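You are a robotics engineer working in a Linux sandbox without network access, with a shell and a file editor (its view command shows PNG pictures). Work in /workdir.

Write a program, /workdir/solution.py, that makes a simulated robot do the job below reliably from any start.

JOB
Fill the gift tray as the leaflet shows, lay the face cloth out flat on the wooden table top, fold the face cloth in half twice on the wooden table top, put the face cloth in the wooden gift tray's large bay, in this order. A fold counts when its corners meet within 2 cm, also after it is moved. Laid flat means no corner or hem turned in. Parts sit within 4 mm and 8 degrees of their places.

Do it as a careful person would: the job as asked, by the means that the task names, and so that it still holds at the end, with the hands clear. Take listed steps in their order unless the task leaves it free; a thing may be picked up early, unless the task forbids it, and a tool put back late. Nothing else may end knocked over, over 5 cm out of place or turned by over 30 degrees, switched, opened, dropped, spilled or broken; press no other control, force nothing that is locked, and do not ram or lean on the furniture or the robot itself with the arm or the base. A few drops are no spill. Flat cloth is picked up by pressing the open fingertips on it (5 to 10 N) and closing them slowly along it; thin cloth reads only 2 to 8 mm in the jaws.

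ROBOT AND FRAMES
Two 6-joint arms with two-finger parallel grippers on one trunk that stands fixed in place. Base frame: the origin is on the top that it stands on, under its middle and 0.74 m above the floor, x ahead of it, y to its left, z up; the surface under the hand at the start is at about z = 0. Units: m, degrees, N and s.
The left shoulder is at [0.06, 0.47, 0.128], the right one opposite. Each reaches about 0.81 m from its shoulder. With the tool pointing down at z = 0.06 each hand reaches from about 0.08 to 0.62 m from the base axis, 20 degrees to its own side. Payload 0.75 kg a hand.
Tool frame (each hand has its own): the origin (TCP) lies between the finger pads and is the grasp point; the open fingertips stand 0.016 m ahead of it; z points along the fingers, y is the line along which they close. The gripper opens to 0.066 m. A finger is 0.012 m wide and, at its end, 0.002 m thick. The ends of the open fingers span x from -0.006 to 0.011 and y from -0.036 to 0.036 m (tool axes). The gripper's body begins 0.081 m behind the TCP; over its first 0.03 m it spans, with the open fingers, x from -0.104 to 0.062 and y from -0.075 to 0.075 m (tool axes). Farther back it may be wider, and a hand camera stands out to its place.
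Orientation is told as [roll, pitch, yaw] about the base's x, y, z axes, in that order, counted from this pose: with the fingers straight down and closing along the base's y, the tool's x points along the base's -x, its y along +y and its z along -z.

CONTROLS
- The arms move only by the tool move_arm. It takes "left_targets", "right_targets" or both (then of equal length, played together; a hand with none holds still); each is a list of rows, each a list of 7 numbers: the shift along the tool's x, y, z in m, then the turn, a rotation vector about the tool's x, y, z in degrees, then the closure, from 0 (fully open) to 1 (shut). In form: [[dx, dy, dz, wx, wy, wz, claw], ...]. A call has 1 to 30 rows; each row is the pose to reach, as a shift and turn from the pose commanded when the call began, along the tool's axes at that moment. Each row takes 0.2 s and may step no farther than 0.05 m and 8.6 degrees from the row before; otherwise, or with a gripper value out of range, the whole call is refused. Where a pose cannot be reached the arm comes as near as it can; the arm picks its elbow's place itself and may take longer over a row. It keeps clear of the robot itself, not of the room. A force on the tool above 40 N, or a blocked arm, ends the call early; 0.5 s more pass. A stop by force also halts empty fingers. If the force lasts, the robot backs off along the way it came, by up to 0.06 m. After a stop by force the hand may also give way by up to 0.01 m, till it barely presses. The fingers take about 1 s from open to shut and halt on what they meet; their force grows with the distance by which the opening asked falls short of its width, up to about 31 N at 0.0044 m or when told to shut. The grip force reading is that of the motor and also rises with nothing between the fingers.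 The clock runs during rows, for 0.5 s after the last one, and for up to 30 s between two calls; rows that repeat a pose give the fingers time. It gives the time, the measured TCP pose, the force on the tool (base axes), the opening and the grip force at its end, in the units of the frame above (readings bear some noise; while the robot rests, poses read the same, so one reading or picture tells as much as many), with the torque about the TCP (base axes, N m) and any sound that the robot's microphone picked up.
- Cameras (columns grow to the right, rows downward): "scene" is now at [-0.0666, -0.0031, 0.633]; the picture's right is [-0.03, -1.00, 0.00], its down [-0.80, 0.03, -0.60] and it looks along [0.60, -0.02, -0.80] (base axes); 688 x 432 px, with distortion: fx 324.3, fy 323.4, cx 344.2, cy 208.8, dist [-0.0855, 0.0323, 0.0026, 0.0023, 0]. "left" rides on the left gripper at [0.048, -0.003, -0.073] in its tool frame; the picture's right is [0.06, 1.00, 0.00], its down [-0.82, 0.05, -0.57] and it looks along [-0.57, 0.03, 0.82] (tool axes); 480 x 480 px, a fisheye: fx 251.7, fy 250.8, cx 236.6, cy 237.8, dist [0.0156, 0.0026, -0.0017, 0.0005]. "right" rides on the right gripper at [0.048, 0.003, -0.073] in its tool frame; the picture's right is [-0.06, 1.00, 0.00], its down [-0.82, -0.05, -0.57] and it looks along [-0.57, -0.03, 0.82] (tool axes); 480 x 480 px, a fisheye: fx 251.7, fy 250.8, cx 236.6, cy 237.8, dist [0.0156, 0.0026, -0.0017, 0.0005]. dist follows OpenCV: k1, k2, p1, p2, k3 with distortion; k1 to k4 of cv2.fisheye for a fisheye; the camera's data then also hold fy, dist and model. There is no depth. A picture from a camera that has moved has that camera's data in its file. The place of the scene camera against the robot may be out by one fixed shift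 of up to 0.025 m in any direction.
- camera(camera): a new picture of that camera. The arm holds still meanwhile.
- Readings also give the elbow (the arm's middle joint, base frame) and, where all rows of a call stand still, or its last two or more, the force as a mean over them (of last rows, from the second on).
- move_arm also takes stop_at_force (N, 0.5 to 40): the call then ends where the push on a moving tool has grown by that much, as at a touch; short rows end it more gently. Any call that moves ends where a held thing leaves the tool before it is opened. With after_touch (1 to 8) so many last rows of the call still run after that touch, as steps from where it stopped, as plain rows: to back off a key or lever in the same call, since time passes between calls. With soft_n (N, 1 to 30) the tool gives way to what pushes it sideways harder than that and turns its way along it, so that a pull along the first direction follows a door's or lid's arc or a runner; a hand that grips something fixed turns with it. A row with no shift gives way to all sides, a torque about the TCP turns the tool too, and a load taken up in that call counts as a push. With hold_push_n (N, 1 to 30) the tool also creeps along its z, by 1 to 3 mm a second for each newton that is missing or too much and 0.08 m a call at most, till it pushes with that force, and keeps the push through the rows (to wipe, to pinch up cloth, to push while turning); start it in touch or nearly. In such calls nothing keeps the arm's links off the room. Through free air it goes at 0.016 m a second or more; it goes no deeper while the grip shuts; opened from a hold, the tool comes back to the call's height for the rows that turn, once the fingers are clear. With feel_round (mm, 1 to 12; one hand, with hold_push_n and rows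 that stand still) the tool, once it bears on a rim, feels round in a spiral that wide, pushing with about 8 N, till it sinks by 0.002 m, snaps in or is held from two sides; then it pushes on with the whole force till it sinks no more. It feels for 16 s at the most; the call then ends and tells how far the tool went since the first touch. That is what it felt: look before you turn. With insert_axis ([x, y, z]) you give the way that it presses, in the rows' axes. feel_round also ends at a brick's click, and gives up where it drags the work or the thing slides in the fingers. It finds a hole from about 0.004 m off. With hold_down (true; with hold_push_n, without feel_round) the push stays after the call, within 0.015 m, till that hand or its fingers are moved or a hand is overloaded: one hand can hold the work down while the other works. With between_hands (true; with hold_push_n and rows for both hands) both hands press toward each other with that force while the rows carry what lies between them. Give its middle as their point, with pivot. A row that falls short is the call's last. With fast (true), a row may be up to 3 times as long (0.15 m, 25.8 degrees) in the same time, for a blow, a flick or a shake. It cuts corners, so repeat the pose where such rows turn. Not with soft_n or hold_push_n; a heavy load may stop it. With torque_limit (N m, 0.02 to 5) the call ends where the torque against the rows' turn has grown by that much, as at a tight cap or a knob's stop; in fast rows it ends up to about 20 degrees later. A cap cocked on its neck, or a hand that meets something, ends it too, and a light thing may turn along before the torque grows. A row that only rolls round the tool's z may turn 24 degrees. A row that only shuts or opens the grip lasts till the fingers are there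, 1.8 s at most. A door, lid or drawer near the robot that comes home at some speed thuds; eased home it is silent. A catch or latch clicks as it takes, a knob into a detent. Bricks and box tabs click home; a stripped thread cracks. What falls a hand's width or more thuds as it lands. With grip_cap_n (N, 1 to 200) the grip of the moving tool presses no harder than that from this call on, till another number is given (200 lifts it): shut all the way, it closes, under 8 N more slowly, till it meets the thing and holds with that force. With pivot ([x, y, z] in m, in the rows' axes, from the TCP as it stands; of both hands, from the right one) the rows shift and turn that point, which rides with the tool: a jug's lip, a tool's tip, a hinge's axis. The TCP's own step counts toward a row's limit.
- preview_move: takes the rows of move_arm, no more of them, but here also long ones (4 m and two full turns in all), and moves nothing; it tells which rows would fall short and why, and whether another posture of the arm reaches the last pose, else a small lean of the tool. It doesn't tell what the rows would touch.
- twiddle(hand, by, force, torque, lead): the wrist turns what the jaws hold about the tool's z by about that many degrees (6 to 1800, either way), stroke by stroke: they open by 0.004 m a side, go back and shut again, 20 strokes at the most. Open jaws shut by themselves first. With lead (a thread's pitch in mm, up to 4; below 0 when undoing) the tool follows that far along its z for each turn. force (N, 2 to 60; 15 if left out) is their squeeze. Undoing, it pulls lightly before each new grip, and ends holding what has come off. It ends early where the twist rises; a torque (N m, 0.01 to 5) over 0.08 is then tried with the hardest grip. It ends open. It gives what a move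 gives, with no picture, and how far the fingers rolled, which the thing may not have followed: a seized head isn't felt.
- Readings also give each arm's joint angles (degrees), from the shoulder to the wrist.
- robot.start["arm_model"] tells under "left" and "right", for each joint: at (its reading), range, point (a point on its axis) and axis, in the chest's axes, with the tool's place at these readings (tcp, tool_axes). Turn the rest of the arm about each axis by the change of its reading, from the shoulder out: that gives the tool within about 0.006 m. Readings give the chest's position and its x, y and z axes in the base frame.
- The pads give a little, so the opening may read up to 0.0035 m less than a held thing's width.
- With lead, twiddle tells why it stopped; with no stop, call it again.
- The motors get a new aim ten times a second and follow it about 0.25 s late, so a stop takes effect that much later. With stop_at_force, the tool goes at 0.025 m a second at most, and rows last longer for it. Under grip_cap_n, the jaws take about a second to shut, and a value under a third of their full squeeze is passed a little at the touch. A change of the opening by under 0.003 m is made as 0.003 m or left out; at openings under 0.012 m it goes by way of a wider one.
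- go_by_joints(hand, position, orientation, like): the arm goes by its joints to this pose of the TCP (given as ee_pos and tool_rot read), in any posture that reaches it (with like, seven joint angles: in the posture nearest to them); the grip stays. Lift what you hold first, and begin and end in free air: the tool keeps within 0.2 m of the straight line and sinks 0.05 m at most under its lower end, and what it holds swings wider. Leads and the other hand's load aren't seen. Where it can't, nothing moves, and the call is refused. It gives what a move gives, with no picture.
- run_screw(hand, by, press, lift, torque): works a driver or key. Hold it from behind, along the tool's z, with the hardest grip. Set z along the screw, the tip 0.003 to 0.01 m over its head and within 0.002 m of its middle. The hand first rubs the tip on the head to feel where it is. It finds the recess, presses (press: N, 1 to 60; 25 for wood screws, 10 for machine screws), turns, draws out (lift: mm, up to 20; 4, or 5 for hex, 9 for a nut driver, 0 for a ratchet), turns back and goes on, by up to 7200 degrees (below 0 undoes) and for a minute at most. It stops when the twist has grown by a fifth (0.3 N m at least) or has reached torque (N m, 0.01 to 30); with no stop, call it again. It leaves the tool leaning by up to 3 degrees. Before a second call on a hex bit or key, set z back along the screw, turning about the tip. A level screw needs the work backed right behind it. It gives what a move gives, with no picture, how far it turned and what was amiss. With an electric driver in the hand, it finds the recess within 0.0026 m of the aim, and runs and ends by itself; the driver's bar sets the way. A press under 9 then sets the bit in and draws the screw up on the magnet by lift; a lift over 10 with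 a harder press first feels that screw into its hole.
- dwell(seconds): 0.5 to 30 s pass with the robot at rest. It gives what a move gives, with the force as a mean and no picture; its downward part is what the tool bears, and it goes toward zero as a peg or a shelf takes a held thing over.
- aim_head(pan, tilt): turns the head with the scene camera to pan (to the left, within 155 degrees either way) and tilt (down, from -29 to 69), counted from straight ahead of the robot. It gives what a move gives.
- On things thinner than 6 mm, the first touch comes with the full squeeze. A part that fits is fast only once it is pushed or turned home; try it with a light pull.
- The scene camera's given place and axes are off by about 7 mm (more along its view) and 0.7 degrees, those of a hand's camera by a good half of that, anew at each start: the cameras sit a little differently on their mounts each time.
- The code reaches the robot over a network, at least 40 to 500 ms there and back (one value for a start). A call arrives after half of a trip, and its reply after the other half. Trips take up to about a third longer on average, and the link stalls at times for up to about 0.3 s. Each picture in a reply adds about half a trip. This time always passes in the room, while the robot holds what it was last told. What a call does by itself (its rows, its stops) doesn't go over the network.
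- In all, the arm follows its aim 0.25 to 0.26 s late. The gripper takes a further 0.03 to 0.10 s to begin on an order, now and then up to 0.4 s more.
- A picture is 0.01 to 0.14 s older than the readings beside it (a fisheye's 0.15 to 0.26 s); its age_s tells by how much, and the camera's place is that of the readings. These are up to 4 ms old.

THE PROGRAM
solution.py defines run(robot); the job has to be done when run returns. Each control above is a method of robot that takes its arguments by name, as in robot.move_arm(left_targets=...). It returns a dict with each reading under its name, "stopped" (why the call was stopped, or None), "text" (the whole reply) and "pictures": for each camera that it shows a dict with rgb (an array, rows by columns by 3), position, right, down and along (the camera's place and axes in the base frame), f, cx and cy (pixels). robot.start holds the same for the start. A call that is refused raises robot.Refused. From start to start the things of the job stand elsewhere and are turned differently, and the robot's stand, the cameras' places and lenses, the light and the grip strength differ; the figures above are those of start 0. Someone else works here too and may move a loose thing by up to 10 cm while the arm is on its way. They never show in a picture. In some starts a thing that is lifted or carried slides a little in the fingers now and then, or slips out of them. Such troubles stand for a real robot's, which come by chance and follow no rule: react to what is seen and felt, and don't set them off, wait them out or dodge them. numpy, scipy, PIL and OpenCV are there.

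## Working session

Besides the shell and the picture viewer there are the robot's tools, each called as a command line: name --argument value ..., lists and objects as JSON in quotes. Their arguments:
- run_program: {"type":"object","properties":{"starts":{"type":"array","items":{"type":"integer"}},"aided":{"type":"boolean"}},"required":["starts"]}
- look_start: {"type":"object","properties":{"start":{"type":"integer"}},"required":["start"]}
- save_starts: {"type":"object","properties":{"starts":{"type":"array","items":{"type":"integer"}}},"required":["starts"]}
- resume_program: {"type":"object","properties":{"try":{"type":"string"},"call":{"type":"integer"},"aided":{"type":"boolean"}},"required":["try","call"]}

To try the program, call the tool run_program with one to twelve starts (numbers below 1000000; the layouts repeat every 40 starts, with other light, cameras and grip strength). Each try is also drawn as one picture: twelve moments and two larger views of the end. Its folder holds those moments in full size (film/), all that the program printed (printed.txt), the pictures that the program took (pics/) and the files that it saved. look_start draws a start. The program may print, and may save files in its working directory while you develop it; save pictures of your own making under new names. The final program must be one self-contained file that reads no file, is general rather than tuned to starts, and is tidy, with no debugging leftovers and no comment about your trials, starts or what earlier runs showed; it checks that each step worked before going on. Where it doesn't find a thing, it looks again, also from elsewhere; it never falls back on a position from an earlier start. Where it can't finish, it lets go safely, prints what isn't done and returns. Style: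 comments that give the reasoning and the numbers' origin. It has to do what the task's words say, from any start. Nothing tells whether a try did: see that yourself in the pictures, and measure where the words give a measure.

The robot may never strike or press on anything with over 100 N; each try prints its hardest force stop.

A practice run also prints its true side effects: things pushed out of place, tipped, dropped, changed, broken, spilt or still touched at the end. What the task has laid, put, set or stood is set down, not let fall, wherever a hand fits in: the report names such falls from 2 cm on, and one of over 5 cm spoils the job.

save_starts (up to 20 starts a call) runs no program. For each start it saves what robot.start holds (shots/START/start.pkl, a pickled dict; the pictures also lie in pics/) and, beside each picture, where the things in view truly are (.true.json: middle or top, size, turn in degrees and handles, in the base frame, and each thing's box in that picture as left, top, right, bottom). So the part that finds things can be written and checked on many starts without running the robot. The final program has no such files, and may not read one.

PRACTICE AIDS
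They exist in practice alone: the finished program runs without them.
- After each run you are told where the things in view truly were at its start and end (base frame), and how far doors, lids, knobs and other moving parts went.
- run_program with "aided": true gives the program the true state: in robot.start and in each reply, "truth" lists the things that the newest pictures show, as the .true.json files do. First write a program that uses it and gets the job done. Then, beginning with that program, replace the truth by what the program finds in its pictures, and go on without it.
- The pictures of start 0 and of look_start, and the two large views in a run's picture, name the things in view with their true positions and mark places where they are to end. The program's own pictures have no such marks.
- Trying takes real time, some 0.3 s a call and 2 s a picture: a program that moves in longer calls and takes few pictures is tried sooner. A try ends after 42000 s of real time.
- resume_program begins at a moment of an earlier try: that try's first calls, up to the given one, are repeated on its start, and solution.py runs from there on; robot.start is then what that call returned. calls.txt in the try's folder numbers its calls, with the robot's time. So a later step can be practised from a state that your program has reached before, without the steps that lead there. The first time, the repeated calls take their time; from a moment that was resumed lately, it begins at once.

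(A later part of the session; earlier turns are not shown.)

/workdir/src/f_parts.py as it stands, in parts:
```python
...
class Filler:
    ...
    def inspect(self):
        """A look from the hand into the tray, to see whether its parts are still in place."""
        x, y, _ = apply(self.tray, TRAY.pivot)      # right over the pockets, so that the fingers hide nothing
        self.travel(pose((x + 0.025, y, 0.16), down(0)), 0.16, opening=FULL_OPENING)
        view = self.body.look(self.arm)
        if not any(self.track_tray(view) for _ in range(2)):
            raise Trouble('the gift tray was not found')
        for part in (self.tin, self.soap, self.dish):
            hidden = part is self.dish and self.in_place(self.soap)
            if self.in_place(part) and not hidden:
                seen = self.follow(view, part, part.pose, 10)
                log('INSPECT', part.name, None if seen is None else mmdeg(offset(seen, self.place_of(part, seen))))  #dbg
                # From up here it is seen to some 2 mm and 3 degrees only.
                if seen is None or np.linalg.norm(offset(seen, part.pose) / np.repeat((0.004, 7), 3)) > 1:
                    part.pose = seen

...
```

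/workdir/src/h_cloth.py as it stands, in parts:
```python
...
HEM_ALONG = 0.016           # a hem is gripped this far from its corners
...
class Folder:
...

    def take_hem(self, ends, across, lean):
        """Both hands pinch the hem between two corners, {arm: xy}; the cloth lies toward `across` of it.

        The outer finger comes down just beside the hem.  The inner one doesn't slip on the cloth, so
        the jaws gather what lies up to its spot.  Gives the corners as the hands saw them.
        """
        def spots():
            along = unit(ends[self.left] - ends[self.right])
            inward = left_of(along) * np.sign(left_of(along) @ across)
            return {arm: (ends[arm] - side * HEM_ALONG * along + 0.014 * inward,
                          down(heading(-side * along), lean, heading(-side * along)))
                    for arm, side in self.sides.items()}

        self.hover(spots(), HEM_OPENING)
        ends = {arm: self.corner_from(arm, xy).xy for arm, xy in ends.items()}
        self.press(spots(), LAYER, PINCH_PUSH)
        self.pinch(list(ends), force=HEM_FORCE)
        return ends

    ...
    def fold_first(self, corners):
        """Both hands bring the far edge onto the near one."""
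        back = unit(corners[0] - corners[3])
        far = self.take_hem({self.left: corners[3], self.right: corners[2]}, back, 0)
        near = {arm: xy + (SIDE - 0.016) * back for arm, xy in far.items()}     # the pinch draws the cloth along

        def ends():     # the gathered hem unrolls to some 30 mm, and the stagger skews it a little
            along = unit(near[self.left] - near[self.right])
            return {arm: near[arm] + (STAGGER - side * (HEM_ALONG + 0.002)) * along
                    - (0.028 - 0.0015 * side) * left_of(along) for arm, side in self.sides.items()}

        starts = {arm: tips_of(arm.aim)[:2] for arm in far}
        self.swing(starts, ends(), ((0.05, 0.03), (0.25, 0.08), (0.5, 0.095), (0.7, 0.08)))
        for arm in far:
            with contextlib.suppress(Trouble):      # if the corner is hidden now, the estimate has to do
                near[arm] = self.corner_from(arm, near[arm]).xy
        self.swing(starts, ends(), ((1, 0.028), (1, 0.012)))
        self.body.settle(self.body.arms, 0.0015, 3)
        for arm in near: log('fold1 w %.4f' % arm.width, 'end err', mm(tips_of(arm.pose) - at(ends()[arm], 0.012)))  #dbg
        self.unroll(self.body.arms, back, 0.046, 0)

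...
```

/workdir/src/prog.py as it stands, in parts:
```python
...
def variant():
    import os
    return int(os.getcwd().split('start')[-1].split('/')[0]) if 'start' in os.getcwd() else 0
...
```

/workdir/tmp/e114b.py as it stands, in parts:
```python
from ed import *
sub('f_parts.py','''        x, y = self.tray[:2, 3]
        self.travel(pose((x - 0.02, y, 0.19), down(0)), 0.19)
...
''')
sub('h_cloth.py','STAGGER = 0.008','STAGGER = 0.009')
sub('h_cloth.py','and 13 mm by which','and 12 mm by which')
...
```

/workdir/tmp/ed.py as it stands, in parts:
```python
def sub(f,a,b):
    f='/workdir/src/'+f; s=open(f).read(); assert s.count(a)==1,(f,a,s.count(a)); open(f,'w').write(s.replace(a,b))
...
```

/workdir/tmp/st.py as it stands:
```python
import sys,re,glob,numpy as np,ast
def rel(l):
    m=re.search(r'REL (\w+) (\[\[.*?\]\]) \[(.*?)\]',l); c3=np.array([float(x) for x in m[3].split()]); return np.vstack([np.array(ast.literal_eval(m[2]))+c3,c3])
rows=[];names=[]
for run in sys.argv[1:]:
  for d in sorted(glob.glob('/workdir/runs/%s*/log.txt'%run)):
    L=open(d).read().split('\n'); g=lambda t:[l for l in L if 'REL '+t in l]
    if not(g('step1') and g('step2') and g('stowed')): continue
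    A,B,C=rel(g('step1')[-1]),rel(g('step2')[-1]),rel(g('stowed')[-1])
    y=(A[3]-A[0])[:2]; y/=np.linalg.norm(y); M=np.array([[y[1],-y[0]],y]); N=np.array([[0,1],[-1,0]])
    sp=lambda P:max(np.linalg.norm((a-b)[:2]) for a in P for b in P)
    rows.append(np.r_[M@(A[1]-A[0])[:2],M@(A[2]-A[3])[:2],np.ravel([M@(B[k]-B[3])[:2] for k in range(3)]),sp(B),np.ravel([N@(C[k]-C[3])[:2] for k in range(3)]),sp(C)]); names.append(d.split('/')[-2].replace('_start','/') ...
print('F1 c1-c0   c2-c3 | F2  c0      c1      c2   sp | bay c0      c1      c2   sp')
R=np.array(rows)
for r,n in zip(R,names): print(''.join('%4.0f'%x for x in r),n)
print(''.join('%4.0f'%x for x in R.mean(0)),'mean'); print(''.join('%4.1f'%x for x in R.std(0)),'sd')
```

run_program --starts '[162,163,166,171,169,35,167,161]' --aided true

```text
start 162: the program ran to its end; ended at 370 s after 278 calls; force stops 0; side effects: none; picture: runs/114_start162/film.png
truly, at the start (base frame, m): wooden gift tray middle [0.316, 0.34, 0.018], turned -90.0 degrees; slatted soap dish middle [0.486, 0.435, 0.024], turned -90.0 degrees; blossom bath soap middle [0.486, 0.345, 0.021], turned -90.0 degrees; hand balm tin middle [0.365, 0.549, 0.017], turned -16.0 degrees; face cloth middle [0.472, -0.449, 0.007], its own corners [[0.483, -0.5, 0.008], [0.672, -0.513, 0.024], [0.385, -0.462, 0.008], [0.296, -0.353, 0.003]], 62% lying open; wooden table top top [0.346, 0.02, 0.0], turned -90.0 degrees; wooden gift tray's large bay top [0.316, 0.387, 0.006], turned -90.0 degrees; gift board middle [0.486, 0.35, 0.004], turned -90.0 degrees; bath gift leaflet middle [0.636, 0.45, 0.133], turned -90.0 degrees
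truly, at the end (base frame, m): wooden gift tray middle [0.316, 0.34, 0.018], turned -90.0 degrees; slatted soap dish middle [0.352, 0.239, 0.022], turned -90.0 degrees; blossom bath soap middle [0.352, 0.24, 0.045], turned -90.0 degrees; hand balm tin middle [0.259, 0.24, 0.023], turned -14.0 degrees; face cloth middle [0.318, 0.391, 0.019], its own corners [[0.25, 0.325, 0.029], [0.233, 0.332, 0.021], [0.235, 0.331, 0.015], [0.245, 0.329, 0.009]], 27% lying open; wooden table top top [0.346, 0.02, 0.0], turned -90.0 degrees; wooden gift tray's large bay top [0.316, 0.387, 0.006], turned -90.0 degrees; bath gift leaflet middle [0.636, 0.45, 0.133], turned -90.0 degrees; gift board middle [0.486, 0.35, 0.004], turned -90.0 degrees; microwave door middle [0.346, -0.904, 0.311], turned to 0.0 degrees (shut 0.0, open 100.0)
truly, parts that move: microwave door turns from 0 (shut) to 100 (open) degrees: 0 at the start, 0 to 0 on the way, 0 at the end
The gift tray is filled, with the folded face cloth in its large bay.

start 163: the program ran to its end; ended at 471 s after 295 calls; force stops 0; side effects: none; picture: runs/114_start163/film.png
truly, at the start (base frame, m): wooden gift tray middle [0.316, 0.44, 0.018], turned -90.0 degrees; slatted soap dish middle [0.485, 0.568, 0.024], turned -19.0 degrees; blossom bath soap middle [0.486, 0.445, 0.021], turned -90.0 degrees; hand balm tin middle [0.486, 0.36, 0.025], turned -90.0 degrees; face cloth middle [0.404, -0.328, 0.007], its own corners [[0.391, -0.378, 0.008], [0.556, -0.472, 0.024], [0.319, -0.301, 0.008], [0.287, -0.164, 0.003]], 62% lying open; wooden table top top [0.346, 0.12, 0.0], turned -90.0 degrees; wooden gift tray's large bay top [0.316, 0.487, 0.006], turned -90.0 degrees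; gift board middle [0.486, 0.45, 0.004], turned -90.0 degrees; bath gift leaflet middle [0.642, 0.558, 0.133], turned -89.0 degrees
truly, at the end (base frame, m): wooden gift tray middle [0.316, 0.441, 0.018], turned -90.0 degrees; slatted soap dish middle [0.353, 0.341, 0.022], turned -90.0 degrees; blossom bath soap middle [0.353, 0.341, 0.045], turned -91.0 degrees; hand balm tin middle [0.26, 0.34, 0.023], turned -86.0 degrees; face cloth middle [0.319, 0.49, 0.02], its own corners [[0.252, 0.425, 0.03], [0.242, 0.417, 0.018], [0.243, 0.424, 0.014], [0.255, 0.425, 0.009]], 27% lying open; wooden table top top [0.346, 0.12, 0.0], turned -90.0 degrees; wooden gift tray's large bay top [0.316, 0.488, 0.006], turned -90.0 degrees; microwave door middle [0.346, -0.804, 0.311], turned to 0.0 degrees (shut 0.0, open 100.0); gift board middle [0.486, 0.45, 0.004], turned -90.0 degrees; microwave turntable middle [0.511, -0.812, 0.219], turned to 0.0 degrees (shut 0.0, open 90.0); bath gift leaflet middle [0.642, 0.558, 0.133], turned -89.0 degrees
truly, parts that move: microwave door turns from 0 (shut) to 100 (open) degrees: 0 at the start, 0 to 0 on the way, 0 at the end; top left sink unit drawer slides from 0 (shut) to 475 (open) mm: 0 at the start, 0 to 0 on the way, 0 at the end; microwave turntable turns from 0 (shut) to 90 (open) degrees: 0 at the start, 0 to 0 on the way, 0 at the end
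The gift tray is filled, with the folded face cloth in its large bay.

start 166: the program ran to its end; ended at 362 s after 286 calls; force stops 0; side effects: none; picture: runs/114_start166/film.png
truly, at the start (base frame, m): wooden gift tray middle [0.316, 0.44, 0.018], turned -90.0 degrees; slatted soap dish middle [0.474, 0.566, 0.02], turned -170.0 degrees; blossom bath soap middle [0.486, 0.445, 0.021], turned -90.0 degrees; hand balm tin middle [0.499, 0.38, 0.025], turned 95.0 degrees; face cloth middle [0.404, -0.35, 0.007], its own corners [[0.391, -0.401, 0.008], [0.554, -0.497, 0.024], [0.32, -0.323, 0.008], [0.289, -0.185, 0.003]], 61% lying open; wooden table top top [0.346, 0.12, 0.0], turned -90.0 degrees; wooden gift tray's large bay top [0.316, 0.487, 0.006], turned -90.0 degrees; microwave door middle [0.346, -0.804, 0.311], turned to 0.0 degrees (shut 0.0, open 100.0); gift board middle [0.486, 0.45, 0.004], turned -90.0 degrees; top left sink unit drawer middle [0.375, -0.891, 0.047], slid to 0.0 (shut 0.0, open 0.475)
truly, at the end (base frame, m): wooden gift tray middle [0.317, 0.439, 0.018], turned -90.0 degrees; slatted soap dish middle [0.353, 0.339, 0.022], turned -89.0 degrees; blossom bath soap middle [0.352, 0.338, 0.045], turned -89.0 degrees; hand balm tin middle [0.262, 0.34, 0.023], turned 102.0 degrees; face cloth middle [0.319, 0.492, 0.019], its own corners [[0.255, 0.422, 0.031], [0.24, 0.421, 0.024], [0.237, 0.427, 0.015], [0.25, 0.431, 0.009]], 27% lying open; wooden table top top [0.346, 0.12, 0.0], turned -90.0 degrees; wooden gift tray's large bay top [0.317, 0.486, 0.006], turned -90.0 degrees; microwave door middle [0.346, -0.804, 0.311], turned to 0.0 degrees (shut 0.0, open 100.0); gift board middle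 [0.486, 0.45, 0.004], turned -90.0 degrees; microwave turntable middle [0.511, -0.812, 0.219], turned to 0.0 degrees (shut 0.0, open 90.0); bath gift leaflet middle [0.636, 0.55, 0.133], turned -90.0 degrees; top left sink unit drawer middle [0.375, -0.891, 0.047], slid to 0.0 (shut 0.0, open 0.475)
truly, parts that move: microwave door turns from 0 (shut) to 100 (open) degrees: 0 at the start, 0 to 0 on the way, 0 at the end; top left sink unit drawer slides from 0 (shut) to 475 (open) mm: 0 at the start, 0 to 0 on the way, 0 at the end; microwave turntable turns from 0 (shut) to 90 (open) degrees: 0 at the start, 0 to 0 on the way, 0 at the end
The gift tray is filled, with the folded face cloth in its large bay.

start 171: the program ran to its end; ended at 386 s after 307 calls; force stops 0; side effects: none; picture: runs/114_start171/film.png
truly, at the start (base frame, m): wooden gift tray middle [0.309, 0.423, 0.018], turned -88.0 degrees; slatted soap dish middle [0.486, 0.535, 0.024], turned -90.0 degrees; blossom bath soap middle [0.486, 0.445, 0.021], turned -90.0 degrees; hand balm tin middle [0.432, 0.208, 0.017], turned -79.0 degrees; face cloth middle [0.463, -0.336, 0.007], its own corners [[0.469, -0.388, 0.008], [0.656, -0.419, 0.024], [0.374, -0.341, 0.008], [0.297, -0.224, 0.003]], 62% lying open; wooden table top top [0.346, 0.12, 0.0], turned -90.0 degrees; wooden gift tray's large bay top [0.307, 0.47, 0.006], turned -88.0 degrees; gift board middle [0.486, 0.45, 0.004], turned -90.0 degrees; bath gift leaflet middle [0.636, 0.55, 0.133], turned -90.0 degrees
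truly, at the end (base frame, m): wooden gift tray middle [0.306, 0.425, 0.018], turned -89.0 degrees; slatted soap dish middle [0.344, 0.326, 0.022], turned -89.0 degrees; blossom bath soap middle [0.343, 0.325, 0.045], turned -89.0 degrees; hand balm tin middle [0.252, 0.324, 0.023], turned -64.0 degrees; face cloth middle [0.305, 0.475, 0.019], its own corners [[0.234, 0.41, 0.031], [0.222, 0.412, 0.021], [0.22, 0.414, 0.015], [0.232, 0.412, 0.009]], 27% lying open; wooden table top top [0.346, 0.12, 0.0], turned -90.0 degrees; wooden gift tray's large bay top [0.305, 0.472, 0.006], turned -89.0 degrees; microwave door middle [0.346, -0.804, 0.311], turned to 0.0 degrees (shut 0.0, open 100.0); gift board middle [0.486, 0.45, 0.004], turned -90.0 degrees; bath gift leaflet middle [0.636, 0.55, 0.133], turned -90.0 degrees; top left sink unit drawer middle [0.375, -0.891, 0.047], slid to 0.0 (shut 0.0, open 0.475)
truly, parts that move: microwave door turns from 0 (shut) to 100 (open) degrees: 0 at the start, 0 to 0 on the way, 0 at the end; top left sink unit drawer slides from 0 (shut) to 475 (open) mm: 0 at the start, 0 to 0 on the way, 0 at the end
The gift tray is filled, with the folded face cloth in its large bay.

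start 169: the program ran to its end; ended at 348 s after 274 calls; force stops 0; side effects: none; picture: runs/114_start169/film.png
truly, at the start (base frame, m): wooden gift tray middle [0.316, 0.44, 0.018], turned -90.0 degrees; slatted soap dish middle [0.486, 0.535, 0.024], turned -90.0 degrees; blossom bath soap middle [0.486, 0.445, 0.021], turned -90.0 degrees; hand balm tin middle [0.465, 0.379, 0.025], turned 169.0 degrees; face cloth middle [0.375, -0.344, 0.007], its own corners [[0.348, -0.389, 0.008], [0.478, -0.527, 0.024], [0.301, -0.294, 0.008], [0.31, -0.154, 0.003]], 62% lying open; wooden table top top [0.346, 0.12, 0.0], turned -90.0 degrees; wooden gift tray's large bay top [0.316, 0.487, 0.006], turned -90.0 degrees; gift board middle [0.486, 0.45, 0.004], turned -90.0 degrees; bath gift leaflet middle [0.636, 0.55, 0.133], turned -90.0 degrees
truly, at the end (base frame, m): wooden gift tray middle [0.313, 0.442, 0.018], turned -91.0 degrees; slatted soap dish middle [0.347, 0.341, 0.022], turned -91.0 degrees; blossom bath soap middle [0.347, 0.342, 0.045], turned -91.0 degrees; hand balm tin middle [0.255, 0.342, 0.023], turned -174.0 degrees; face cloth middle [0.312, 0.494, 0.02], its own corners [[0.237, 0.438, 0.033], [0.225, 0.438, 0.021], [0.222, 0.439, 0.015], [0.236, 0.437, 0.009]], 27% lying open; wooden table top top [0.346, 0.12, 0.0], turned -90.0 degrees; wooden gift tray's large bay top [0.314, 0.489, 0.006], turned -91.0 degrees; microwave door middle [0.346, -0.804, 0.311], turned to 0.0 degrees (shut 0.0, open 100.0); gift board middle [0.486, 0.45, 0.004], turned -90.0 degrees; bath gift leaflet middle [0.636, 0.55, 0.133], turned -90.0 degrees; top left sink unit drawer middle [0.375, -0.891, 0.047], slid to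 0.0 (shut 0.0, open 0.475)
truly, parts that move: microwave door turns from 0 (shut) to 100 (open) degrees: 0 at the start, 0 to 0 on the way, 0 at the end; microwave turntable turns from 0 (shut) to 90 (open) degrees: 0 at the start, 0 to 0 on the way, 0 at the end; top left sink unit drawer slides from 0 (shut) to 475 (open) mm: 0 at the start, 0 to 0 on the way, 0 at the end
The gift tray is filled, with the folded face cloth in its large bay.

start 35: the program ran to its end; ended at 358 s after 271 calls; force stops 0; side effects: none; picture: runs/114_start35/film.png
truly, at the start (base frame, m): wooden gift tray middle [0.311, 0.374, 0.018], turned 92.0 degrees; slatted soap dish middle [0.486, 0.535, 0.024], turned -90.0 degrees; blossom bath soap middle [0.486, 0.445, 0.021], turned -90.0 degrees; hand balm tin middle [0.475, 0.38, 0.025], turned 170.0 degrees; face cloth middle [0.414, -0.384, 0.007], its own corners [[0.399, -0.434, 0.008], [0.559, -0.535, 0.024], [0.33, -0.354, 0.008], [0.304, -0.216, 0.003]], 62% lying open; wooden table top top [0.346, 0.12, 0.0], turned -90.0 degrees; wooden gift tray's large bay top [0.313, 0.327, 0.006], turned 92.0 degrees; gift board middle [0.486, 0.45, 0.004], turned -90.0 degrees; bath gift leaflet middle [0.649, 0.556, 0.133], turned -89.0 degrees
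truly, at the end (base frame, m): wooden gift tray middle [0.311, 0.374, 0.018], turned 92.0 degrees; slatted soap dish middle [0.27, 0.471, 0.022], turned -88.0 degrees; blossom bath soap middle [0.269, 0.472, 0.045], turned -87.0 degrees; hand balm tin middle [0.362, 0.476, 0.023], turned 175.0 degrees; face cloth middle [0.316, 0.329, 0.019], its own corners [[0.248, 0.272, 0.029], [0.236, 0.262, 0.023], [0.234, 0.261, 0.015], [0.248, 0.262, 0.009]], 27% lying open; wooden table top top [0.346, 0.12, 0.0], turned -90.0 degrees; wooden gift tray's large bay top [0.313, 0.327, 0.006], turned 92.0 degrees; microwave door middle [0.346, -0.804, 0.311], turned to 0.0 degrees (shut 0.0, open 100.0); gift board middle [0.486, 0.45, 0.004], turned -90.0 degrees; bath gift leaflet middle [0.649, 0.556, 0.133], turned -89.0 degrees; top left sink unit drawer middle [0.375, -0.891, 0.047], slid to 0.0 (shut 0.0, open 0.475)
truly, parts that move: microwave door turns from 0 (shut) to 100 (open) degrees: 0 at the start, 0 to 0 on the way, 0 at the end; top left sink unit drawer slides from 0 (shut) to 475 (open) mm: 0 at the start, 0 to 0 on the way, 0 at the end
The gift tray is filled, with the folded face cloth in its large bay.

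start 167: the program ran to its end; ended at 572 s after 359 calls; force stops 0; side effects: none; picture: runs/114_start167/film.png
truly, at the start (base frame, m): wooden gift tray middle [0.313, 0.457, 0.018], turned -90.0 degrees; slatted soap dish middle [0.486, 0.535, 0.024], turned -90.0 degrees; blossom bath soap middle [0.486, 0.445, 0.021], turned -90.0 degrees; hand balm tin middle [0.485, 0.304, 0.022], turned 140.0 degrees; face cloth middle [0.493, -0.362, 0.007], its own corners [[0.492, -0.414, 0.008], [0.672, -0.471, 0.024], [0.405, -0.354, 0.008], [0.345, -0.227, 0.003]], 62% lying open; wooden table top top [0.346, 0.12, 0.0], turned -90.0 degrees; wooden gift tray's large bay top [0.313, 0.504, 0.006], turned -90.0 degrees; gift board middle [0.486, 0.45, 0.004], turned -90.0 degrees; bath gift leaflet middle [0.64, 0.553, 0.133], turned -91.0 degrees
truly, at the end (base frame, m): wooden gift tray middle [0.313, 0.457, 0.018], turned -91.0 degrees; slatted soap dish middle [0.348, 0.356, 0.022], turned -91.0 degrees; blossom bath soap middle [0.348, 0.357, 0.045], turned -90.0 degrees; hand balm tin middle [0.255, 0.358, 0.023], turned -136.0 degrees; face cloth middle [0.315, 0.503, 0.019], its own corners [[0.242, 0.443, 0.03], [0.233, 0.443, 0.023], [0.23, 0.439, 0.016], [0.243, 0.438, 0.009]], 27% lying open; wooden table top top [0.346, 0.12, 0.0], turned -90.0 degrees; wooden gift tray's large bay top [0.313, 0.504, 0.006], turned -91.0 degrees; microwave door middle [0.346, -0.804, 0.311], turned to 0.0 degrees (shut 0.0, open 100.0); gift board middle [0.486, 0.45, 0.004], turned -90.0 degrees; bath gift leaflet middle [0.64, 0.553, 0.133], turned -91.0 degrees; top left sink unit drawer middle [0.375, -0.891, 0.047], slid to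 0.0 (shut 0.0, open 0.475)
truly, parts that move: microwave door turns from 0 (shut) to 100 (open) degrees: 0 at the start, 0 to 0 on the way, 0 at the end; top left sink unit drawer slides from 0 (shut) to 475 (open) mm: 0 at the start, 0 to 0 on the way, 0 at the end
Trying again, since the face cloth was not held
The gift tray is filled, with the folded face cloth in its large bay.

start 161: the program ran to its end; ended at 622 s after 349 calls; force stops 0; side effects: none; picture: runs/114_start161/film.png
truly, at the start (base frame, m): wooden gift tray middle [0.316, 0.44, 0.018], turned -90.0 degrees; slatted soap dish middle [0.486, 0.535, 0.024], turned -90.0 degrees; blossom bath soap middle [0.5, 0.456, 0.021], turned 0.0 degrees; hand balm tin middle [0.52, 0.246, 0.017], turned -67.0 degrees; face cloth middle [0.419, -0.371, 0.007], its own corners [[0.399, -0.419, 0.008], [0.55, -0.534, 0.024], [0.338, -0.333, 0.008], [0.325, -0.194, 0.003]], 62% lying open; wooden table top top [0.346, 0.12, 0.0], turned -90.0 degrees; wooden gift tray's large bay top [0.316, 0.487, 0.006], turned -90.0 degrees; gift board middle [0.486, 0.45, 0.004], turned -90.0 degrees; bath gift leaflet middle [0.636, 0.55, 0.133], turned -90.0 degrees
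truly, at the end (base frame, m): wooden gift tray middle [0.315, 0.44, 0.018], turned -90.0 degrees; slatted soap dish middle [0.35, 0.34, 0.022], turned -90.0 degrees; blossom bath soap middle [0.349, 0.34, 0.045], turned 90.0 degrees; hand balm tin middle [0.258, 0.34, 0.023], turned -99.0 degrees; face cloth middle [0.319, 0.491, 0.019], its own corners [[0.245, 0.431, 0.034], [0.239, 0.435, 0.023], [0.234, 0.43, 0.018], [0.242, 0.427, 0.009]], 27% lying open; wooden table top top [0.346, 0.12, 0.0], turned -90.0 degrees; wooden gift tray's large bay top [0.315, 0.487, 0.006], turned -90.0 degrees; microwave door middle [0.346, -0.804, 0.311], turned to 0.0 degrees (shut 0.0, open 100.0); gift board middle [0.486, 0.45, 0.004], turned -90.0 degrees; bath gift leaflet middle [0.636, 0.55, 0.133], turned -90.0 degrees; top left sink unit drawer middle [0.375, -0.891, 0.047], slid to 0.0 (shut 0.0, open 0.475)
truly, parts that move: microwave door turns from 0 (shut) to 100 (open) degrees: 0 at the start, 0 to 0 on the way, 0 at the end; top left sink unit drawer slides from 0 (shut) to 475 (open) mm: 0 at the start, 0 to 0 on the way, 0 at the end
The gift tray is filled, with the folded face cloth in its large bay.
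```

```bash
cd /workdir && python3 tmp/st.py 114; grep -h INSPECT runs/114*/log.txt | cut -c1-70 | awk '{print $4,$5,$6,$7,$8,$9}' | column -c 180; grep -H "TROUBLE\|NOTE" runs/114*/log.txt | sed 's/runs.114_//; s/.log.txt//' | cut -c1-100
```

```text
F1 c1-c0   c2-c3 | F2  c0      c1      c2   sp | bay c0      c1      c2   sp
   3  16   3   6   4  -1   6   5  -1   7   9   4  -3   8   3   3   8  11 114/161
   1  10  -0   6   6  -6  -0  14  -4   7  21  -4  -5   3  12   2  10  18 114/162
  -1  11  -4   7  -2   4 -10  15  -6   7  18   0   3  -8  13  -1  12  15 114/163
  -5  13  -7   6  -6  -6 -10   6  -9   6  13  -9  -5 -10  10  -4  13  19 114/166
  -6  12  -3   7   1  -1  -2  12  -5   8  13   5   1   5  10   1  13  13 114/167
  -5  10  -4   7  -0  -3  -4   9  -7   8  13   1  -1   1  11   2  14  15 114/169
   1  12  -2  10  -2   3  -3  16  -5  10  16  -2  -2   0  10   2  12  15 114/171
  -8  11  -3  12   8   2  -1  11  -4  11  15  10   0   0  12  -1  14  18 114/35
  -2  12  -2   8   1  -1  -3  11  -5   8  15   1  -2  -0  10   0  12  15 mean
 3.6 1.8 2.7 2.0 4.4 3.6 4.9 3.8 2.1 1.6 3.3 5.5 2.6 5.7 2.9 2.2 1.9 2.5 sd
start161:287 513.8 NOTE regrip slip [8.3 7.9]
start163:231 362.5 NOTE regrip slip [8.0 6.9]
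start163:255 400.9 NOTE regrip None [12.2]
start167:242 385.4 TROUBLE the face cloth was not held
start171:266 325.5 NOTE regrip slip [18.6]
start35:205 255.8 NOTE regrip slip [23.4 22.2]
start35:238 304.7 NOTE sweepbash: column: command not found
```

```bash
cd /workdir; grep -h INSPECT runs/114*/log.txt | python3 -c "
import sys,re,numpy as np
for n,L in (lambda A:[(n,[l for l in A if ' '+n+' ' in l]) for n in ('tin','soap')])(sys.stdin.readlines()):
    A=np.array([[float(x) for x in re.findall(r'-?\d+\.\d',l.split(n)[1])] for l in L if 'None' not in l]); print(n,len(L),len(A),A.mean(0).round(1),np.abs(A).max(0))"; for r in 069 070 071; do grep -H "REL step[12]" runs/$r*/log.txt | sed 's/runs.//; s/.log.txt.*REL//' | cut -c1-90 | head -16; done | head -24
```

```text
tin 17 17 [-0.6 -0.7 -2.  -1.8  0.1  0. ] [1.8 2.5 3.4 4.3 2.4 0.1]
soap 17 17 [-1.   0.1  2.1 -0.1  0.5 -0.1] [2.2 1.4 3.2 0.5 1.4 0.7]
070_start11 step1 [[25, -298, 0], [13, -283, 14], [-4, 11, 12]] [157.0 84.0 3.0] max 310 t
070_start11 step2 [[8, 7, 20], [-3, 14, 12], [-5, 11, 6]] [161.0 63.0 3.0] max 14 top 0.04
070_start14 step1 [[0, -298, 0], [16, -287, 12], [2, 6, 19]] [169.0 86.0 3.0] max 304 top 
070_start14 step2 [[0, -1, 21], [19, 11, 10], [0, 5, 15]] [171.0 65.0 3.0] max 22 top 0.04
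070_start17 step1 [[11, -300, 0], [4, -288, 14], [-4, 7, 14]] [160.0 88.0 3.0] max 307 top
070_start17 step2 [[-2, 0, 19], [-7, 12, 12], [-8, 8, 6]] [164.0 66.0 3.0] max 14 top 0.04
070_start2 step1 [[-4, -301, -1], [-2, -289, 18], [0, 9, 17]] [166.0 93.0 4.0] max 310 top
070_start2 step2 [[-2, -70, 39], [-3, 8, 12], [-4, 9, 6]] [168.0 69.0 4.0] max 79 top 0.05
070_start2 step2 [[-3, -1, 19], [-3, 8, 12], [-3, 9, 6]] [171.0 75.0 3.0] max 10 top 0.043
070_start21 step1 [[9, -299, 0], [0, -287, 15], [-3, 7, 12]] [156.0 88.0 3.0] max 306 top 
070_start21 step2 [[0, 4, 19], [-6, 15, 11], [-5, 8, 5]] [163.0 66.0 3.0] max 16 top 0.043
070_start24 step1 [[8, -301, 0], [10, -291, 17], [-3, 7, 17]] [164.0 87.0 3.0] max 308 top
070_start24 step2 [[0, 0, 18], [1, 13, 10], [-6, 7, 6]] [165.0 69.0 3.0] max 13 top 0.042 
070_start26 step1 [[5, -301, 0], [4, -289, 16], [-1, 8, 14]] [166.0 89.0 3.0] max 309 top 
070_start26 step2 [[-4, -2, 22], [-6, 10, 14], [-4, 8, 6]] [168.0 64.0 3.0] max 12 top 0.0
070_start35 step1 [[4, -303, 0], [-5, -288, 13], [-4, 11, 13]] [166.0 87.0 3.0] max 314 to
```

```bash
cd /workdir; grep -c INSPECT runs/114*/log.txt; for f in runs/114*/log.txt; do if [ $(grep -c INSPECT $f) -gt 4 ]; then grep "INSPECT\|RESULT\|PARTS" $f | cut -c1-120; grep -B2 INSPECT $f | grep "see " | cut -c1-100; fi; done
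```

```text
runs/114_start161/log.txt:4
runs/114_start162/log.txt:4
runs/114_start163/log.txt:4
runs/114_start166/log.txt:4
runs/114_start167/log.txt:4
runs/114_start169/log.txt:6
runs/114_start171/log.txt:4
runs/114_start35/log.txt:4
 63  78.3 RESULT soap dish [-0.8 -0.5 0.6](0.1 0.8 -0.1)
 92 106.5 RESULT soap [0.1 1.0 0.5](0.2 0.2 -0.0)
123 139.9 RESULT tin [1.2 -0.3 -0.7](0.0 -0.7 -0.0)
126 143.1 INSPECT tin [-0.6 -2.5 -2.5](-4.3 1.8 0.1)
126 143.1 INSPECT soap [-1.5 1.3 2.3](-0.1 0.9 -0.1)
157 175.6 RESULT tin [0.2 -0.4 -0.5](0.2 -0.6 -0.0)
160 178.9 INSPECT tin [-0.7 -2.1 -2.7](-3.2 0.1 0.0)
160 178.9 INSPECT soap [-1.5 1.4 2.6](0.1 0.8 -0.0)
270 343.0 INSPECT tin [-0.5 -1.6 -2.5](-2.2 -0.2 -0.0)
270 343.0 INSPECT soap [-0.8 1.1 1.5](-0.5 0.0 -0.2)
274 347.6 PARTS  dish [0.4 -0.5 22] y0 t0 soap [-0.6 -0.6 45] y0 t0 tin [1 -0.2 23] y-83 t0
126 143.1    see tin 0.60 75 [-1.9 -2.2 -1.9](-4.4 2.5 -0.0) tilt 4.5
126 143.1    see soap 1.00 104 [-1.6 0.3 1.8](-0.3 0.7 -0.0) tilt 0.7
160 178.9    see tin 0.60 81 [-0.9 -1.7 -2.2](-3.3 0.8 0.0) tilt 2.9
160 178.9    see soap 1.00 104 [-1.5 0.4 2.1](-0.2 0.6 0.0) tilt 0.7
270 343.0    see tin 0.62 82 [-0.7 -1.2 -2.0](-2.4 0.5 -0.0) tilt 2.1
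270 343.0    see soap 0.97 115 [-0.8 0.1 1.0](-0.7 -0.2 -0.1) tilt 0.4
```

```bash
cd /workdir/tmp && cat main_cloth.py; cat > e115.py <<'E'
from ed import *
sub('f_parts.py','''                # From up here it is seen to some 2 mm and 3 degrees only.
''','''                # From up here it is seen to some 3 mm and 4 degrees only; out of its pocket it is off by far more.
''')
sub('f_parts.py','np.repeat((0.004, 7), 3)','np.repeat((0.007, 12), 3)')
E
python3 e115.py; rm -rf src_114; cp -r ../src src_114; cat > e115b.py <<'E'
from ed import *
sub('h_cloth.py','def take_hem(self, ends, across, lean):','def take_hem(self, ends, across, lean, inset=HEM_ALONG):')
sub('h_cloth.py','ends[arm] - side * HEM_ALONG * along','ends[arm] - side * inset * along')
sub('h_cloth.py','''        far = self.take_hem({self.left: corners[3], self.right: corners[2]}, back, 0)
''','''        lean, inset = (12, 0.046) if variant() % 2 else (0, 0.031)
        far = self.take_hem({self.left: corners[3], self.right: corners[2]}, back, lean, inset)
''')
sub('h_cloth.py','side * (HEM_ALONG + 0.002)','side * (inset + 0.002)')
E
python3 e115b.py; cd ..; python3 build.py dev tmp/main_cloth.py
```

```text
def run(robot):
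    body=Body(Spy(robot)); tray=calibrate(body); checkpoint('cal',body,tray)
    f=Folder(body,Filler(body,tray))
    try:
        f.fold_and_stow(); f.overview(5); rel('end')
    except (Trouble,robot.Refused) as t:
        log('GAVE UP',t); body.look()
```

run_program --starts '[41,43,44,45,46,47,50,52]' --aided true

```text
start 41: the program ran to its end; ended at 225 s after 149 calls; force stops 0; side effects: none; picture: runs/115_start41/film.png
truly, at the start (base frame, m): wooden gift tray middle [0.316, 0.44, 0.018], turned -90.0 degrees; slatted soap dish middle [0.486, 0.535, 0.024], turned -90.0 degrees; blossom bath soap middle [0.5, 0.456, 0.021], turned 0.0 degrees; hand balm tin middle [0.52, 0.246, 0.017], turned -67.0 degrees; face cloth middle [0.419, -0.371, 0.007], its own corners [[0.399, -0.419, 0.008], [0.55, -0.534, 0.024], [0.338, -0.333, 0.008], [0.325, -0.194, 0.003]], 62% lying open; wooden table top top [0.346, 0.12, 0.0], turned -90.0 degrees; wooden gift tray's large bay top [0.316, 0.487, 0.006], turned -90.0 degrees; gift board middle [0.486, 0.45, 0.004], turned -90.0 degrees; bath gift leaflet middle [0.636, 0.55, 0.133], turned -90.0 degrees
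truly, at the end (base frame, m): wooden gift tray middle [0.316, 0.44, 0.018], turned -90.0 degrees; slatted soap dish middle [0.486, 0.535, 0.024], turned -90.0 degrees; blossom bath soap middle [0.5, 0.456, 0.021], turned 0.0 degrees; hand balm tin middle [0.52, 0.246, 0.017], turned -67.0 degrees; face cloth middle [0.317, 0.488, 0.019], its own corners [[0.243, 0.44, 0.03], [0.23, 0.434, 0.021], [0.226, 0.428, 0.016], [0.241, 0.429, 0.009]], 29% lying open; wooden table top top [0.346, 0.12, 0.0], turned -90.0 degrees; wooden gift tray's large bay top [0.316, 0.487, 0.006], turned -90.0 degrees; microwave door middle [0.346, -0.804, 0.311], turned to 0.0 degrees (shut 0.0, open 100.0); gift board middle [0.486, 0.45, 0.004], turned -90.0 degrees; microwave turntable middle [0.511, -0.812, 0.219], turned to 0.0 degrees (shut 0.0, open 90.0); bath gift leaflet middle [0.636, 0.55, 0.133], turned -90.0 degrees; top left sink unit drawer middle [0.375, -0.891, 0.047], slid to 0.0 (shut 0.0, open 0.475)
truly, parts that move: microwave door turns from 0 (shut) to 100 (open) degrees: 0 at the start, 0 to 0 on the way, 0 at the end; top left sink unit drawer slides from 0 (shut) to 475 (open) mm: 0 at the start, 0 to 0 on the way, 0 at the end; microwave turntable turns from 0 (shut) to 90 (open) degrees: 0 at the start, 0 to 0 on the way, 0 at the end

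start 43: the program ran to its end; ended at 230 s after 143 calls; force stops 0; side effects: none; picture: runs/115_start43/film.png
truly, at the start (base frame, m): wooden gift tray middle [0.316, 0.44, 0.018], turned -90.0 degrees; slatted soap dish middle [0.485, 0.568, 0.024], turned -19.0 degrees; blossom bath soap middle [0.486, 0.445, 0.021], turned -90.0 degrees; hand balm tin middle [0.486, 0.36, 0.025], turned -90.0 degrees; face cloth middle [0.404, -0.328, 0.007], its own corners [[0.391, -0.378, 0.008], [0.556, -0.472, 0.024], [0.319, -0.301, 0.008], [0.287, -0.164, 0.003]], 62% lying open; wooden table top top [0.346, 0.12, 0.0], turned -90.0 degrees; wooden gift tray's large bay top [0.316, 0.487, 0.006], turned -90.0 degrees; microwave door middle [0.346, -0.804, 0.311], turned to 0.0 degrees (shut 0.0, open 100.0); gift board middle [0.486, 0.45, 0.004], turned -90.0 degrees
truly, at the end (base frame, m): wooden gift tray middle [0.316, 0.44, 0.018], turned -90.0 degrees; slatted soap dish middle [0.485, 0.568, 0.024], turned -19.0 degrees; blossom bath soap middle [0.486, 0.445, 0.021], turned -90.0 degrees; hand balm tin middle [0.486, 0.36, 0.025], turned -90.0 degrees; face cloth middle [0.315, 0.492, 0.02], its own corners [[0.24, 0.446, 0.031], [0.226, 0.437, 0.021], [0.227, 0.43, 0.016], [0.244, 0.428, 0.009]], 28% lying open; wooden table top top [0.346, 0.12, 0.0], turned -90.0 degrees; wooden gift tray's large bay top [0.316, 0.487, 0.006], turned -90.0 degrees; microwave door middle [0.346, -0.804, 0.311], turned to 0.0 degrees (shut 0.0, open 100.0); gift board middle [0.486, 0.45, 0.004], turned -90.0 degrees; bath gift leaflet middle [0.642, 0.558, 0.133], turned -89.0 degrees; top left sink unit drawer middle [0.375, -0.891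, 0.047], slid to 0.0 (shut 0.0, open 0.475)
truly, parts that move: microwave door turns from 0 (shut) to 100 (open) degrees: 0 at the start, 0 to 0 on the way, 0 at the end; top left sink unit drawer slides from 0 (shut) to 475 (open) mm: 0 at the start, 0 to 0 on the way, 0 at the end

start 44: the program ran to its end; ended at 226 s after 151 calls; force stops 0; side effects: none; picture: runs/115_start44/film.png
truly, at the start (base frame, m): wooden gift tray middle [0.316, 0.44, 0.018], turned -90.0 degrees; slatted soap dish middle [0.486, 0.535, 0.024], turned -90.0 degrees; blossom bath soap middle [0.486, 0.445, 0.021], turned -90.0 degrees; hand balm tin middle [0.513, 0.206, 0.017], turned 143.0 degrees; face cloth middle [0.466, -0.383, 0.007], its own corners [[0.457, -0.434, 0.008], [0.628, -0.515, 0.024], [0.38, -0.362, 0.008], [0.337, -0.228, 0.003]], 62% lying open; wooden table top top [0.346, 0.12, 0.0], turned -90.0 degrees; wooden gift tray's large bay top [0.316, 0.487, 0.006], turned -90.0 degrees; gift board middle [0.486, 0.45, 0.004], turned -90.0 degrees; bath gift leaflet middle [0.643, 0.548, 0.133], turned -89.0 degrees
truly, at the end (base frame, m): wooden gift tray middle [0.316, 0.44, 0.018], turned -90.0 degrees; slatted soap dish middle [0.486, 0.535, 0.024], turned -90.0 degrees; blossom bath soap middle [0.486, 0.445, 0.021], turned -90.0 degrees; hand balm tin middle [0.513, 0.206, 0.017], turned 143.0 degrees; face cloth middle [0.316, 0.484, 0.02], its own corners [[0.242, 0.434, 0.031], [0.228, 0.428, 0.023], [0.227, 0.424, 0.016], [0.242, 0.422, 0.009]], 27% lying open; wooden table top top [0.346, 0.12, 0.0], turned -90.0 degrees; wooden gift tray's large bay top [0.316, 0.487, 0.006], turned -90.0 degrees; microwave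 door middle [0.346, -0.804, 0.311], turned to 0.0 degrees (shut 0.0, open 100.0); gift board middle [0.486, 0.45, 0.004], turned -90.0 degrees; bath gift leaflet middle [0.643, 0.548, 0.133], turned -89.0 degrees
truly, parts that move: microwave door turns from 0 (shut) to 100 (open) degrees: 0 at the start, 0 to 0 on the way, 0 at the end; top left sink unit drawer slides from 0 (shut) to 475 (open) mm: 0 at the start, 0 to 0 on the way, 0 at the end

start 45: the program ran to its end; ended at 245 s after 150 calls; force stops 0; side effects: none; picture: runs/115_start45/film.png
truly, at the start (base frame, m): wooden gift tray middle [0.316, 0.44, 0.018], turned -90.0 degrees; slatted soap dish middle [0.486, 0.535, 0.024], turned -90.0 degrees; blossom bath soap middle [0.486, 0.445, 0.021], turned -90.0 degrees; hand balm tin middle [0.468, 0.321, 0.025], turned -104.0 degrees; face cloth middle [0.432, -0.371, 0.007], its own corners [[0.433, -0.423, 0.008], [0.616, -0.472, 0.024], [0.344, -0.367, 0.008], [0.277, -0.244, 0.003]], 62% lying open; wooden table top top [0.346, 0.12, 0.0], turned -90.0 degrees; wooden gift tray's large bay top [0.316, 0.487, 0.006], turned -90.0 degrees; gift board middle [0.486, 0.45, 0.004], turned -90.0 degrees; bath gift leaflet middle [0.648, 0.547, 0.133], turned -89.0 degrees
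truly, at the end (base frame, m): wooden gift tray middle [0.316, 0.44, 0.018], turned -90.0 degrees; slatted soap dish middle [0.486, 0.535, 0.024], turned -90.0 degrees; blossom bath soap middle [0.486, 0.445, 0.021], turned -90.0 degrees; hand balm tin middle [0.468, 0.321, 0.025], turned -104.0 degrees; face cloth middle [0.312, 0.484, 0.019], its own corners [[0.236, 0.436, 0.033], [0.221, 0.429, 0.021], [0.221, 0.428, 0.015], [0.238, 0.425, 0.009]], 27% lying open; wooden table top top [0.346, 0.12, 0.0], turned -90.0 degrees; wooden gift tray's large bay top [0.316, 0.487, 0.006], turned -90.0 degrees; microwave door middle [0.346, -0.804, 0.311], turned to 0.0 degrees (shut 0.0, open 100.0); gift board middle [0.486, 0.45, 0.004], turned -90.0 degrees; bath gift leaflet middle [0.648, 0.547, 0.133], turned -89.0 degrees
truly, parts that move: top left sink unit drawer slides from 0 (shut) to 475 (open) mm: 0 at the start, 0 to 0 on the way, 0 at the end; microwave door turns from 0 (shut) to 100 (open) degrees: 0 at the start, 0 to 0 on the way, 0 at the end

start 46: the program ran to its end; ended at 225 s after 144 calls; force stops 0; side effects: none; picture: runs/115_start46/film.png
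truly, at the start (base frame, m): wooden gift tray middle [0.316, 0.44, 0.018], turned -90.0 degrees; slatted soap dish middle [0.474, 0.566, 0.02], turned -170.0 degrees; blossom bath soap middle [0.486, 0.445, 0.021], turned -90.0 degrees; hand balm tin middle [0.499, 0.38, 0.025], turned 95.0 degrees; face cloth middle [0.404, -0.35, 0.007], its own corners [[0.391, -0.401, 0.008], [0.554, -0.497, 0.024], [0.32, -0.323, 0.008], [0.289, -0.185, 0.003]], 61% lying open; wooden table top top [0.346, 0.12, 0.0], turned -90.0 degrees; wooden gift tray's large bay top [0.316, 0.487, 0.006], turned -90.0 degrees; gift board middle [0.486, 0.45, 0.004], turned -90.0 degrees; bath gift leaflet middle [0.636, 0.55, 0.133], turned -90.0 degrees
truly, at the end (base frame, m): wooden gift tray middle [0.316, 0.44, 0.018], turned -90.0 degrees; slatted soap dish middle [0.474, 0.566, 0.02], turned -170.0 degrees; blossom bath soap middle [0.486, 0.445, 0.021], turned -90.0 degrees; hand balm tin middle [0.499, 0.38, 0.025], turned 95.0 degrees; face cloth middle [0.316, 0.489, 0.019], its own corners [[0.24, 0.438, 0.03], [0.229, 0.435, 0.022], [0.227, 0.432, 0.017], [0.24, 0.432, 0.009]], 28% lying open; wooden table top top [0.346, 0.12, 0.0], turned -90.0 degrees; wooden gift tray's large bay top [0.316, 0.487, 0.006], turned -90.0 degrees; microwave door middle [0.346, -0.804, 0.311], turned to 0.0 degrees (shut 0.0, open 100.0); gift board middle [0.486, 0.45, 0.004], turned -90.0 degrees; bath gift leaflet middle [0.636, 0.55, 0.133], turned -90.0 degrees; top left sink unit drawer middle [0.375, -0.891, 0.047], slid to 0.0 (shut 0.0, open 0.475)
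truly, parts that move: microwave door turns from 0 (shut) to 100 (open) degrees: 0 at the start, 0 to 0 on the way, 0 at the end; top left sink unit drawer slides from 0 (shut) to 475 (open) mm: 0 at the start, 0 to 0 on the way, 0 at the end

start 47: the program ran to its end; ended at 239 s after 158 calls; force stops 0; side effects: none; picture: runs/115_start47/film.png
truly, at the start (base frame, m): wooden gift tray middle [0.313, 0.457, 0.018], turned -90.0 degrees; slatted soap dish middle [0.486, 0.535, 0.024], turned -90.0 degrees; blossom bath soap middle [0.486, 0.445, 0.021], turned -90.0 degrees; hand balm tin middle [0.485, 0.304, 0.022], turned 140.0 degrees; face cloth middle [0.493, -0.362, 0.007], its own corners [[0.492, -0.414, 0.008], [0.672, -0.471, 0.024], [0.405, -0.354, 0.008], [0.345, -0.227, 0.003]], 62% lying open; wooden table top top [0.346, 0.12, 0.0], turned -90.0 degrees; wooden gift tray's large bay top [0.313, 0.504, 0.006], turned -90.0 degrees; gift board middle [0.486, 0.45, 0.004], turned -90.0 degrees; bath gift leaflet middle [0.64, 0.553, 0.133], turned -91.0 degrees
truly, at the end (base frame, m): wooden gift tray middle [0.313, 0.457, 0.018], turned -90.0 degrees; slatted soap dish middle [0.486, 0.535, 0.024], turned -90.0 degrees; blossom bath soap middle [0.486, 0.445, 0.021], turned -90.0 degrees; hand balm tin middle [0.485, 0.304, 0.022], turned 140.0 degrees; face cloth middle [0.311, 0.507, 0.019], its own corners [[0.237, 0.459, 0.032], [0.222, 0.451, 0.021], [0.224, 0.444, 0.016], [0.238, 0.444, 0.009]], 27% lying open; wooden table top top [0.346, 0.12, 0.0], turned -90.0 degrees; wooden gift tray's large bay top [0.313, 0.504, 0.006], turned -90.0 degrees; microwave door middle [0.346, -0.804, 0.311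], turned to 0.0 degrees (shut 0.0, open 100.0); gift board middle [0.486, 0.45, 0.004], turned -90.0 degrees; bath gift leaflet middle [0.64, 0.553, 0.133], turned -91.0 degrees; top left sink unit drawer middle [0.375, -0.891, 0.047], slid to 0.0 (shut 0.0, open 0.475)
truly, parts that move: microwave door turns from 0 (shut) to 100 (open) degrees: 0 at the start, 0 to 0 on the way, 0 at the end; top left sink unit drawer slides from 0 (shut) to 475 (open) mm: 0 at the start, 0 to 0 on the way, 0 at the end

start 50: the program ran to its end; ended at 245 s after 147 calls; force stops 0; side effects: none; picture: runs/115_start50/film.png
truly, at the start (base frame, m): wooden gift tray middle [0.316, 0.44, 0.018], turned -90.0 degrees; slatted soap dish middle [0.486, 0.535, 0.024], turned -90.0 degrees; blossom bath soap middle [0.486, 0.445, 0.021], turned -90.0 degrees; hand balm tin middle [0.461, 0.324, 0.025], turned 180.0 degrees; face cloth middle [0.413, -0.368, 0.007], its own corners [[0.394, -0.416, 0.008], [0.544, -0.531, 0.024], [0.332, -0.331, 0.008], [0.318, -0.191, 0.003]], 62% lying open; wooden table top top [0.346, 0.12, 0.0], turned -90.0 degrees; wooden gift tray's large bay top [0.316, 0.487, 0.006], turned -90.0 degrees; gift board middle [0.486, 0.45, 0.004], turned -90.0 degrees; microwave door middle [0.346, -0.804, 0.311], turned to 0.0 degrees (shut 0.0, open 100.0); bath gift leaflet middle [0.636, 0.55, 0.133], turned -90.0 degrees
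truly, at the end (base frame, m): wooden gift tray middle [0.316, 0.44, 0.018], turned -90.0 degrees; slatted soap dish middle [0.486, 0.535, 0.024], turned -90.0 degrees; blossom bath soap middle [0.486, 0.445, 0.021], turned -90.0 degrees; hand balm tin middle [0.461, 0.324, 0.025], turned 180.0 degrees; face cloth middle [0.313, 0.484, 0.019], its own corners [[0.24, 0.437, 0.031], [0.224, 0.427, 0.021], [0.224, 0.424, 0.016], [0.239, 0.424, 0.009]], 27% lying open; wooden table top top [0.346, 0.12, 0.0], turned -90.0 degrees; wooden gift tray's large bay top [0.316, 0.487, 0.006], turned -90.0 degrees; microwave door middle [0.346, -0.804, 0.311], turned to 0.0 degrees (shut 0.0, open 100.0); gift board middle [0.486, 0.45, 0.004], turned -90.0 degrees; bath gift leaflet middle [0.636, 0.55, 0.133], turned -90.0 degrees; top left sink unit drawer middle [0.375, -0.891, 0.047], slid to 0.0 (shut 0.0, open 0.475)
truly, parts that move: microwave door turns from 0 (shut) to 100 (open) degrees: 0 at the start, 0 to 0 on the way, 0 at the end; top left sink unit drawer slides from 0 (shut) to 475 (open) mm: 0 at the start, 0 to 0 on the way, 0 at the end

start 52: the program ran to its end; ended at 282 s after 151 calls; force stops 0; side effects: none; picture: runs/115_start52/film.png
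truly, at the start (base frame, m): wooden gift tray middle [0.316, 0.44, 0.018], turned -90.0 degrees; slatted soap dish middle [0.486, 0.535, 0.024], turned -90.0 degrees; blossom bath soap middle [0.487, 0.47, 0.021], turned 89.0 degrees; hand balm tin middle [0.466, 0.306, 0.023], turned -118.0 degrees; face cloth middle [0.471, -0.358, 0.007], its own corners [[0.455, -0.408, 0.008], [0.614, -0.511, 0.024], [0.387, -0.327, 0.008], [0.363, -0.189, 0.003]], 62% lying open; wooden table top top [0.346, 0.12, 0.0], turned -90.0 degrees; wooden gift tray's large bay top [0.316, 0.487, 0.006], turned -90.0 degrees; gift board middle [0.486, 0.45, 0.004], turned -90.0 degrees
truly, at the end (base frame, m): wooden gift tray middle [0.316, 0.44, 0.018], turned -90.0 degrees; slatted soap dish middle [0.486, 0.535, 0.024], turned -90.0 degrees; blossom bath soap middle [0.487, 0.47, 0.021], turned 89.0 degrees; hand balm tin middle [0.466, 0.306, 0.023], turned -118.0 degrees; face cloth middle [0.314, 0.491, 0.02], its own corners [[0.239, 0.437, 0.031], [0.226, 0.439, 0.022], [0.223, 0.434, 0.016], [0.239, 0.432, 0.009]], 27% lying open; wooden table top top [0.346, 0.12, 0.0], turned -90.0 degrees; wooden gift tray's large bay top [0.316, 0.487, 0.006], turned -90.0 degrees; microwave door middle [0.346, -0.804, 0.311], turned to 0.0 degrees (shut 0.0, open 100.0); gift board middle [0.486, 0.45, 0.004], turned -90.0 degrees; bath gift leaflet middle [0.647, 0.534, 0.133], turned -89.0 degrees; top left sink unit drawer middle [0.375, -0.891, 0.047], slid to 0.0 (shut 0.0, open 0.475)
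truly, parts that move: microwave door turns from 0 (shut) to 100 (open) degrees: 0 at the start, 0 to 0 on the way, 0 at the end; top left sink unit drawer slides from 0 (shut) to 475 (open) mm: 0 at the start, 0 to 0 on the way, 0 at the end
```

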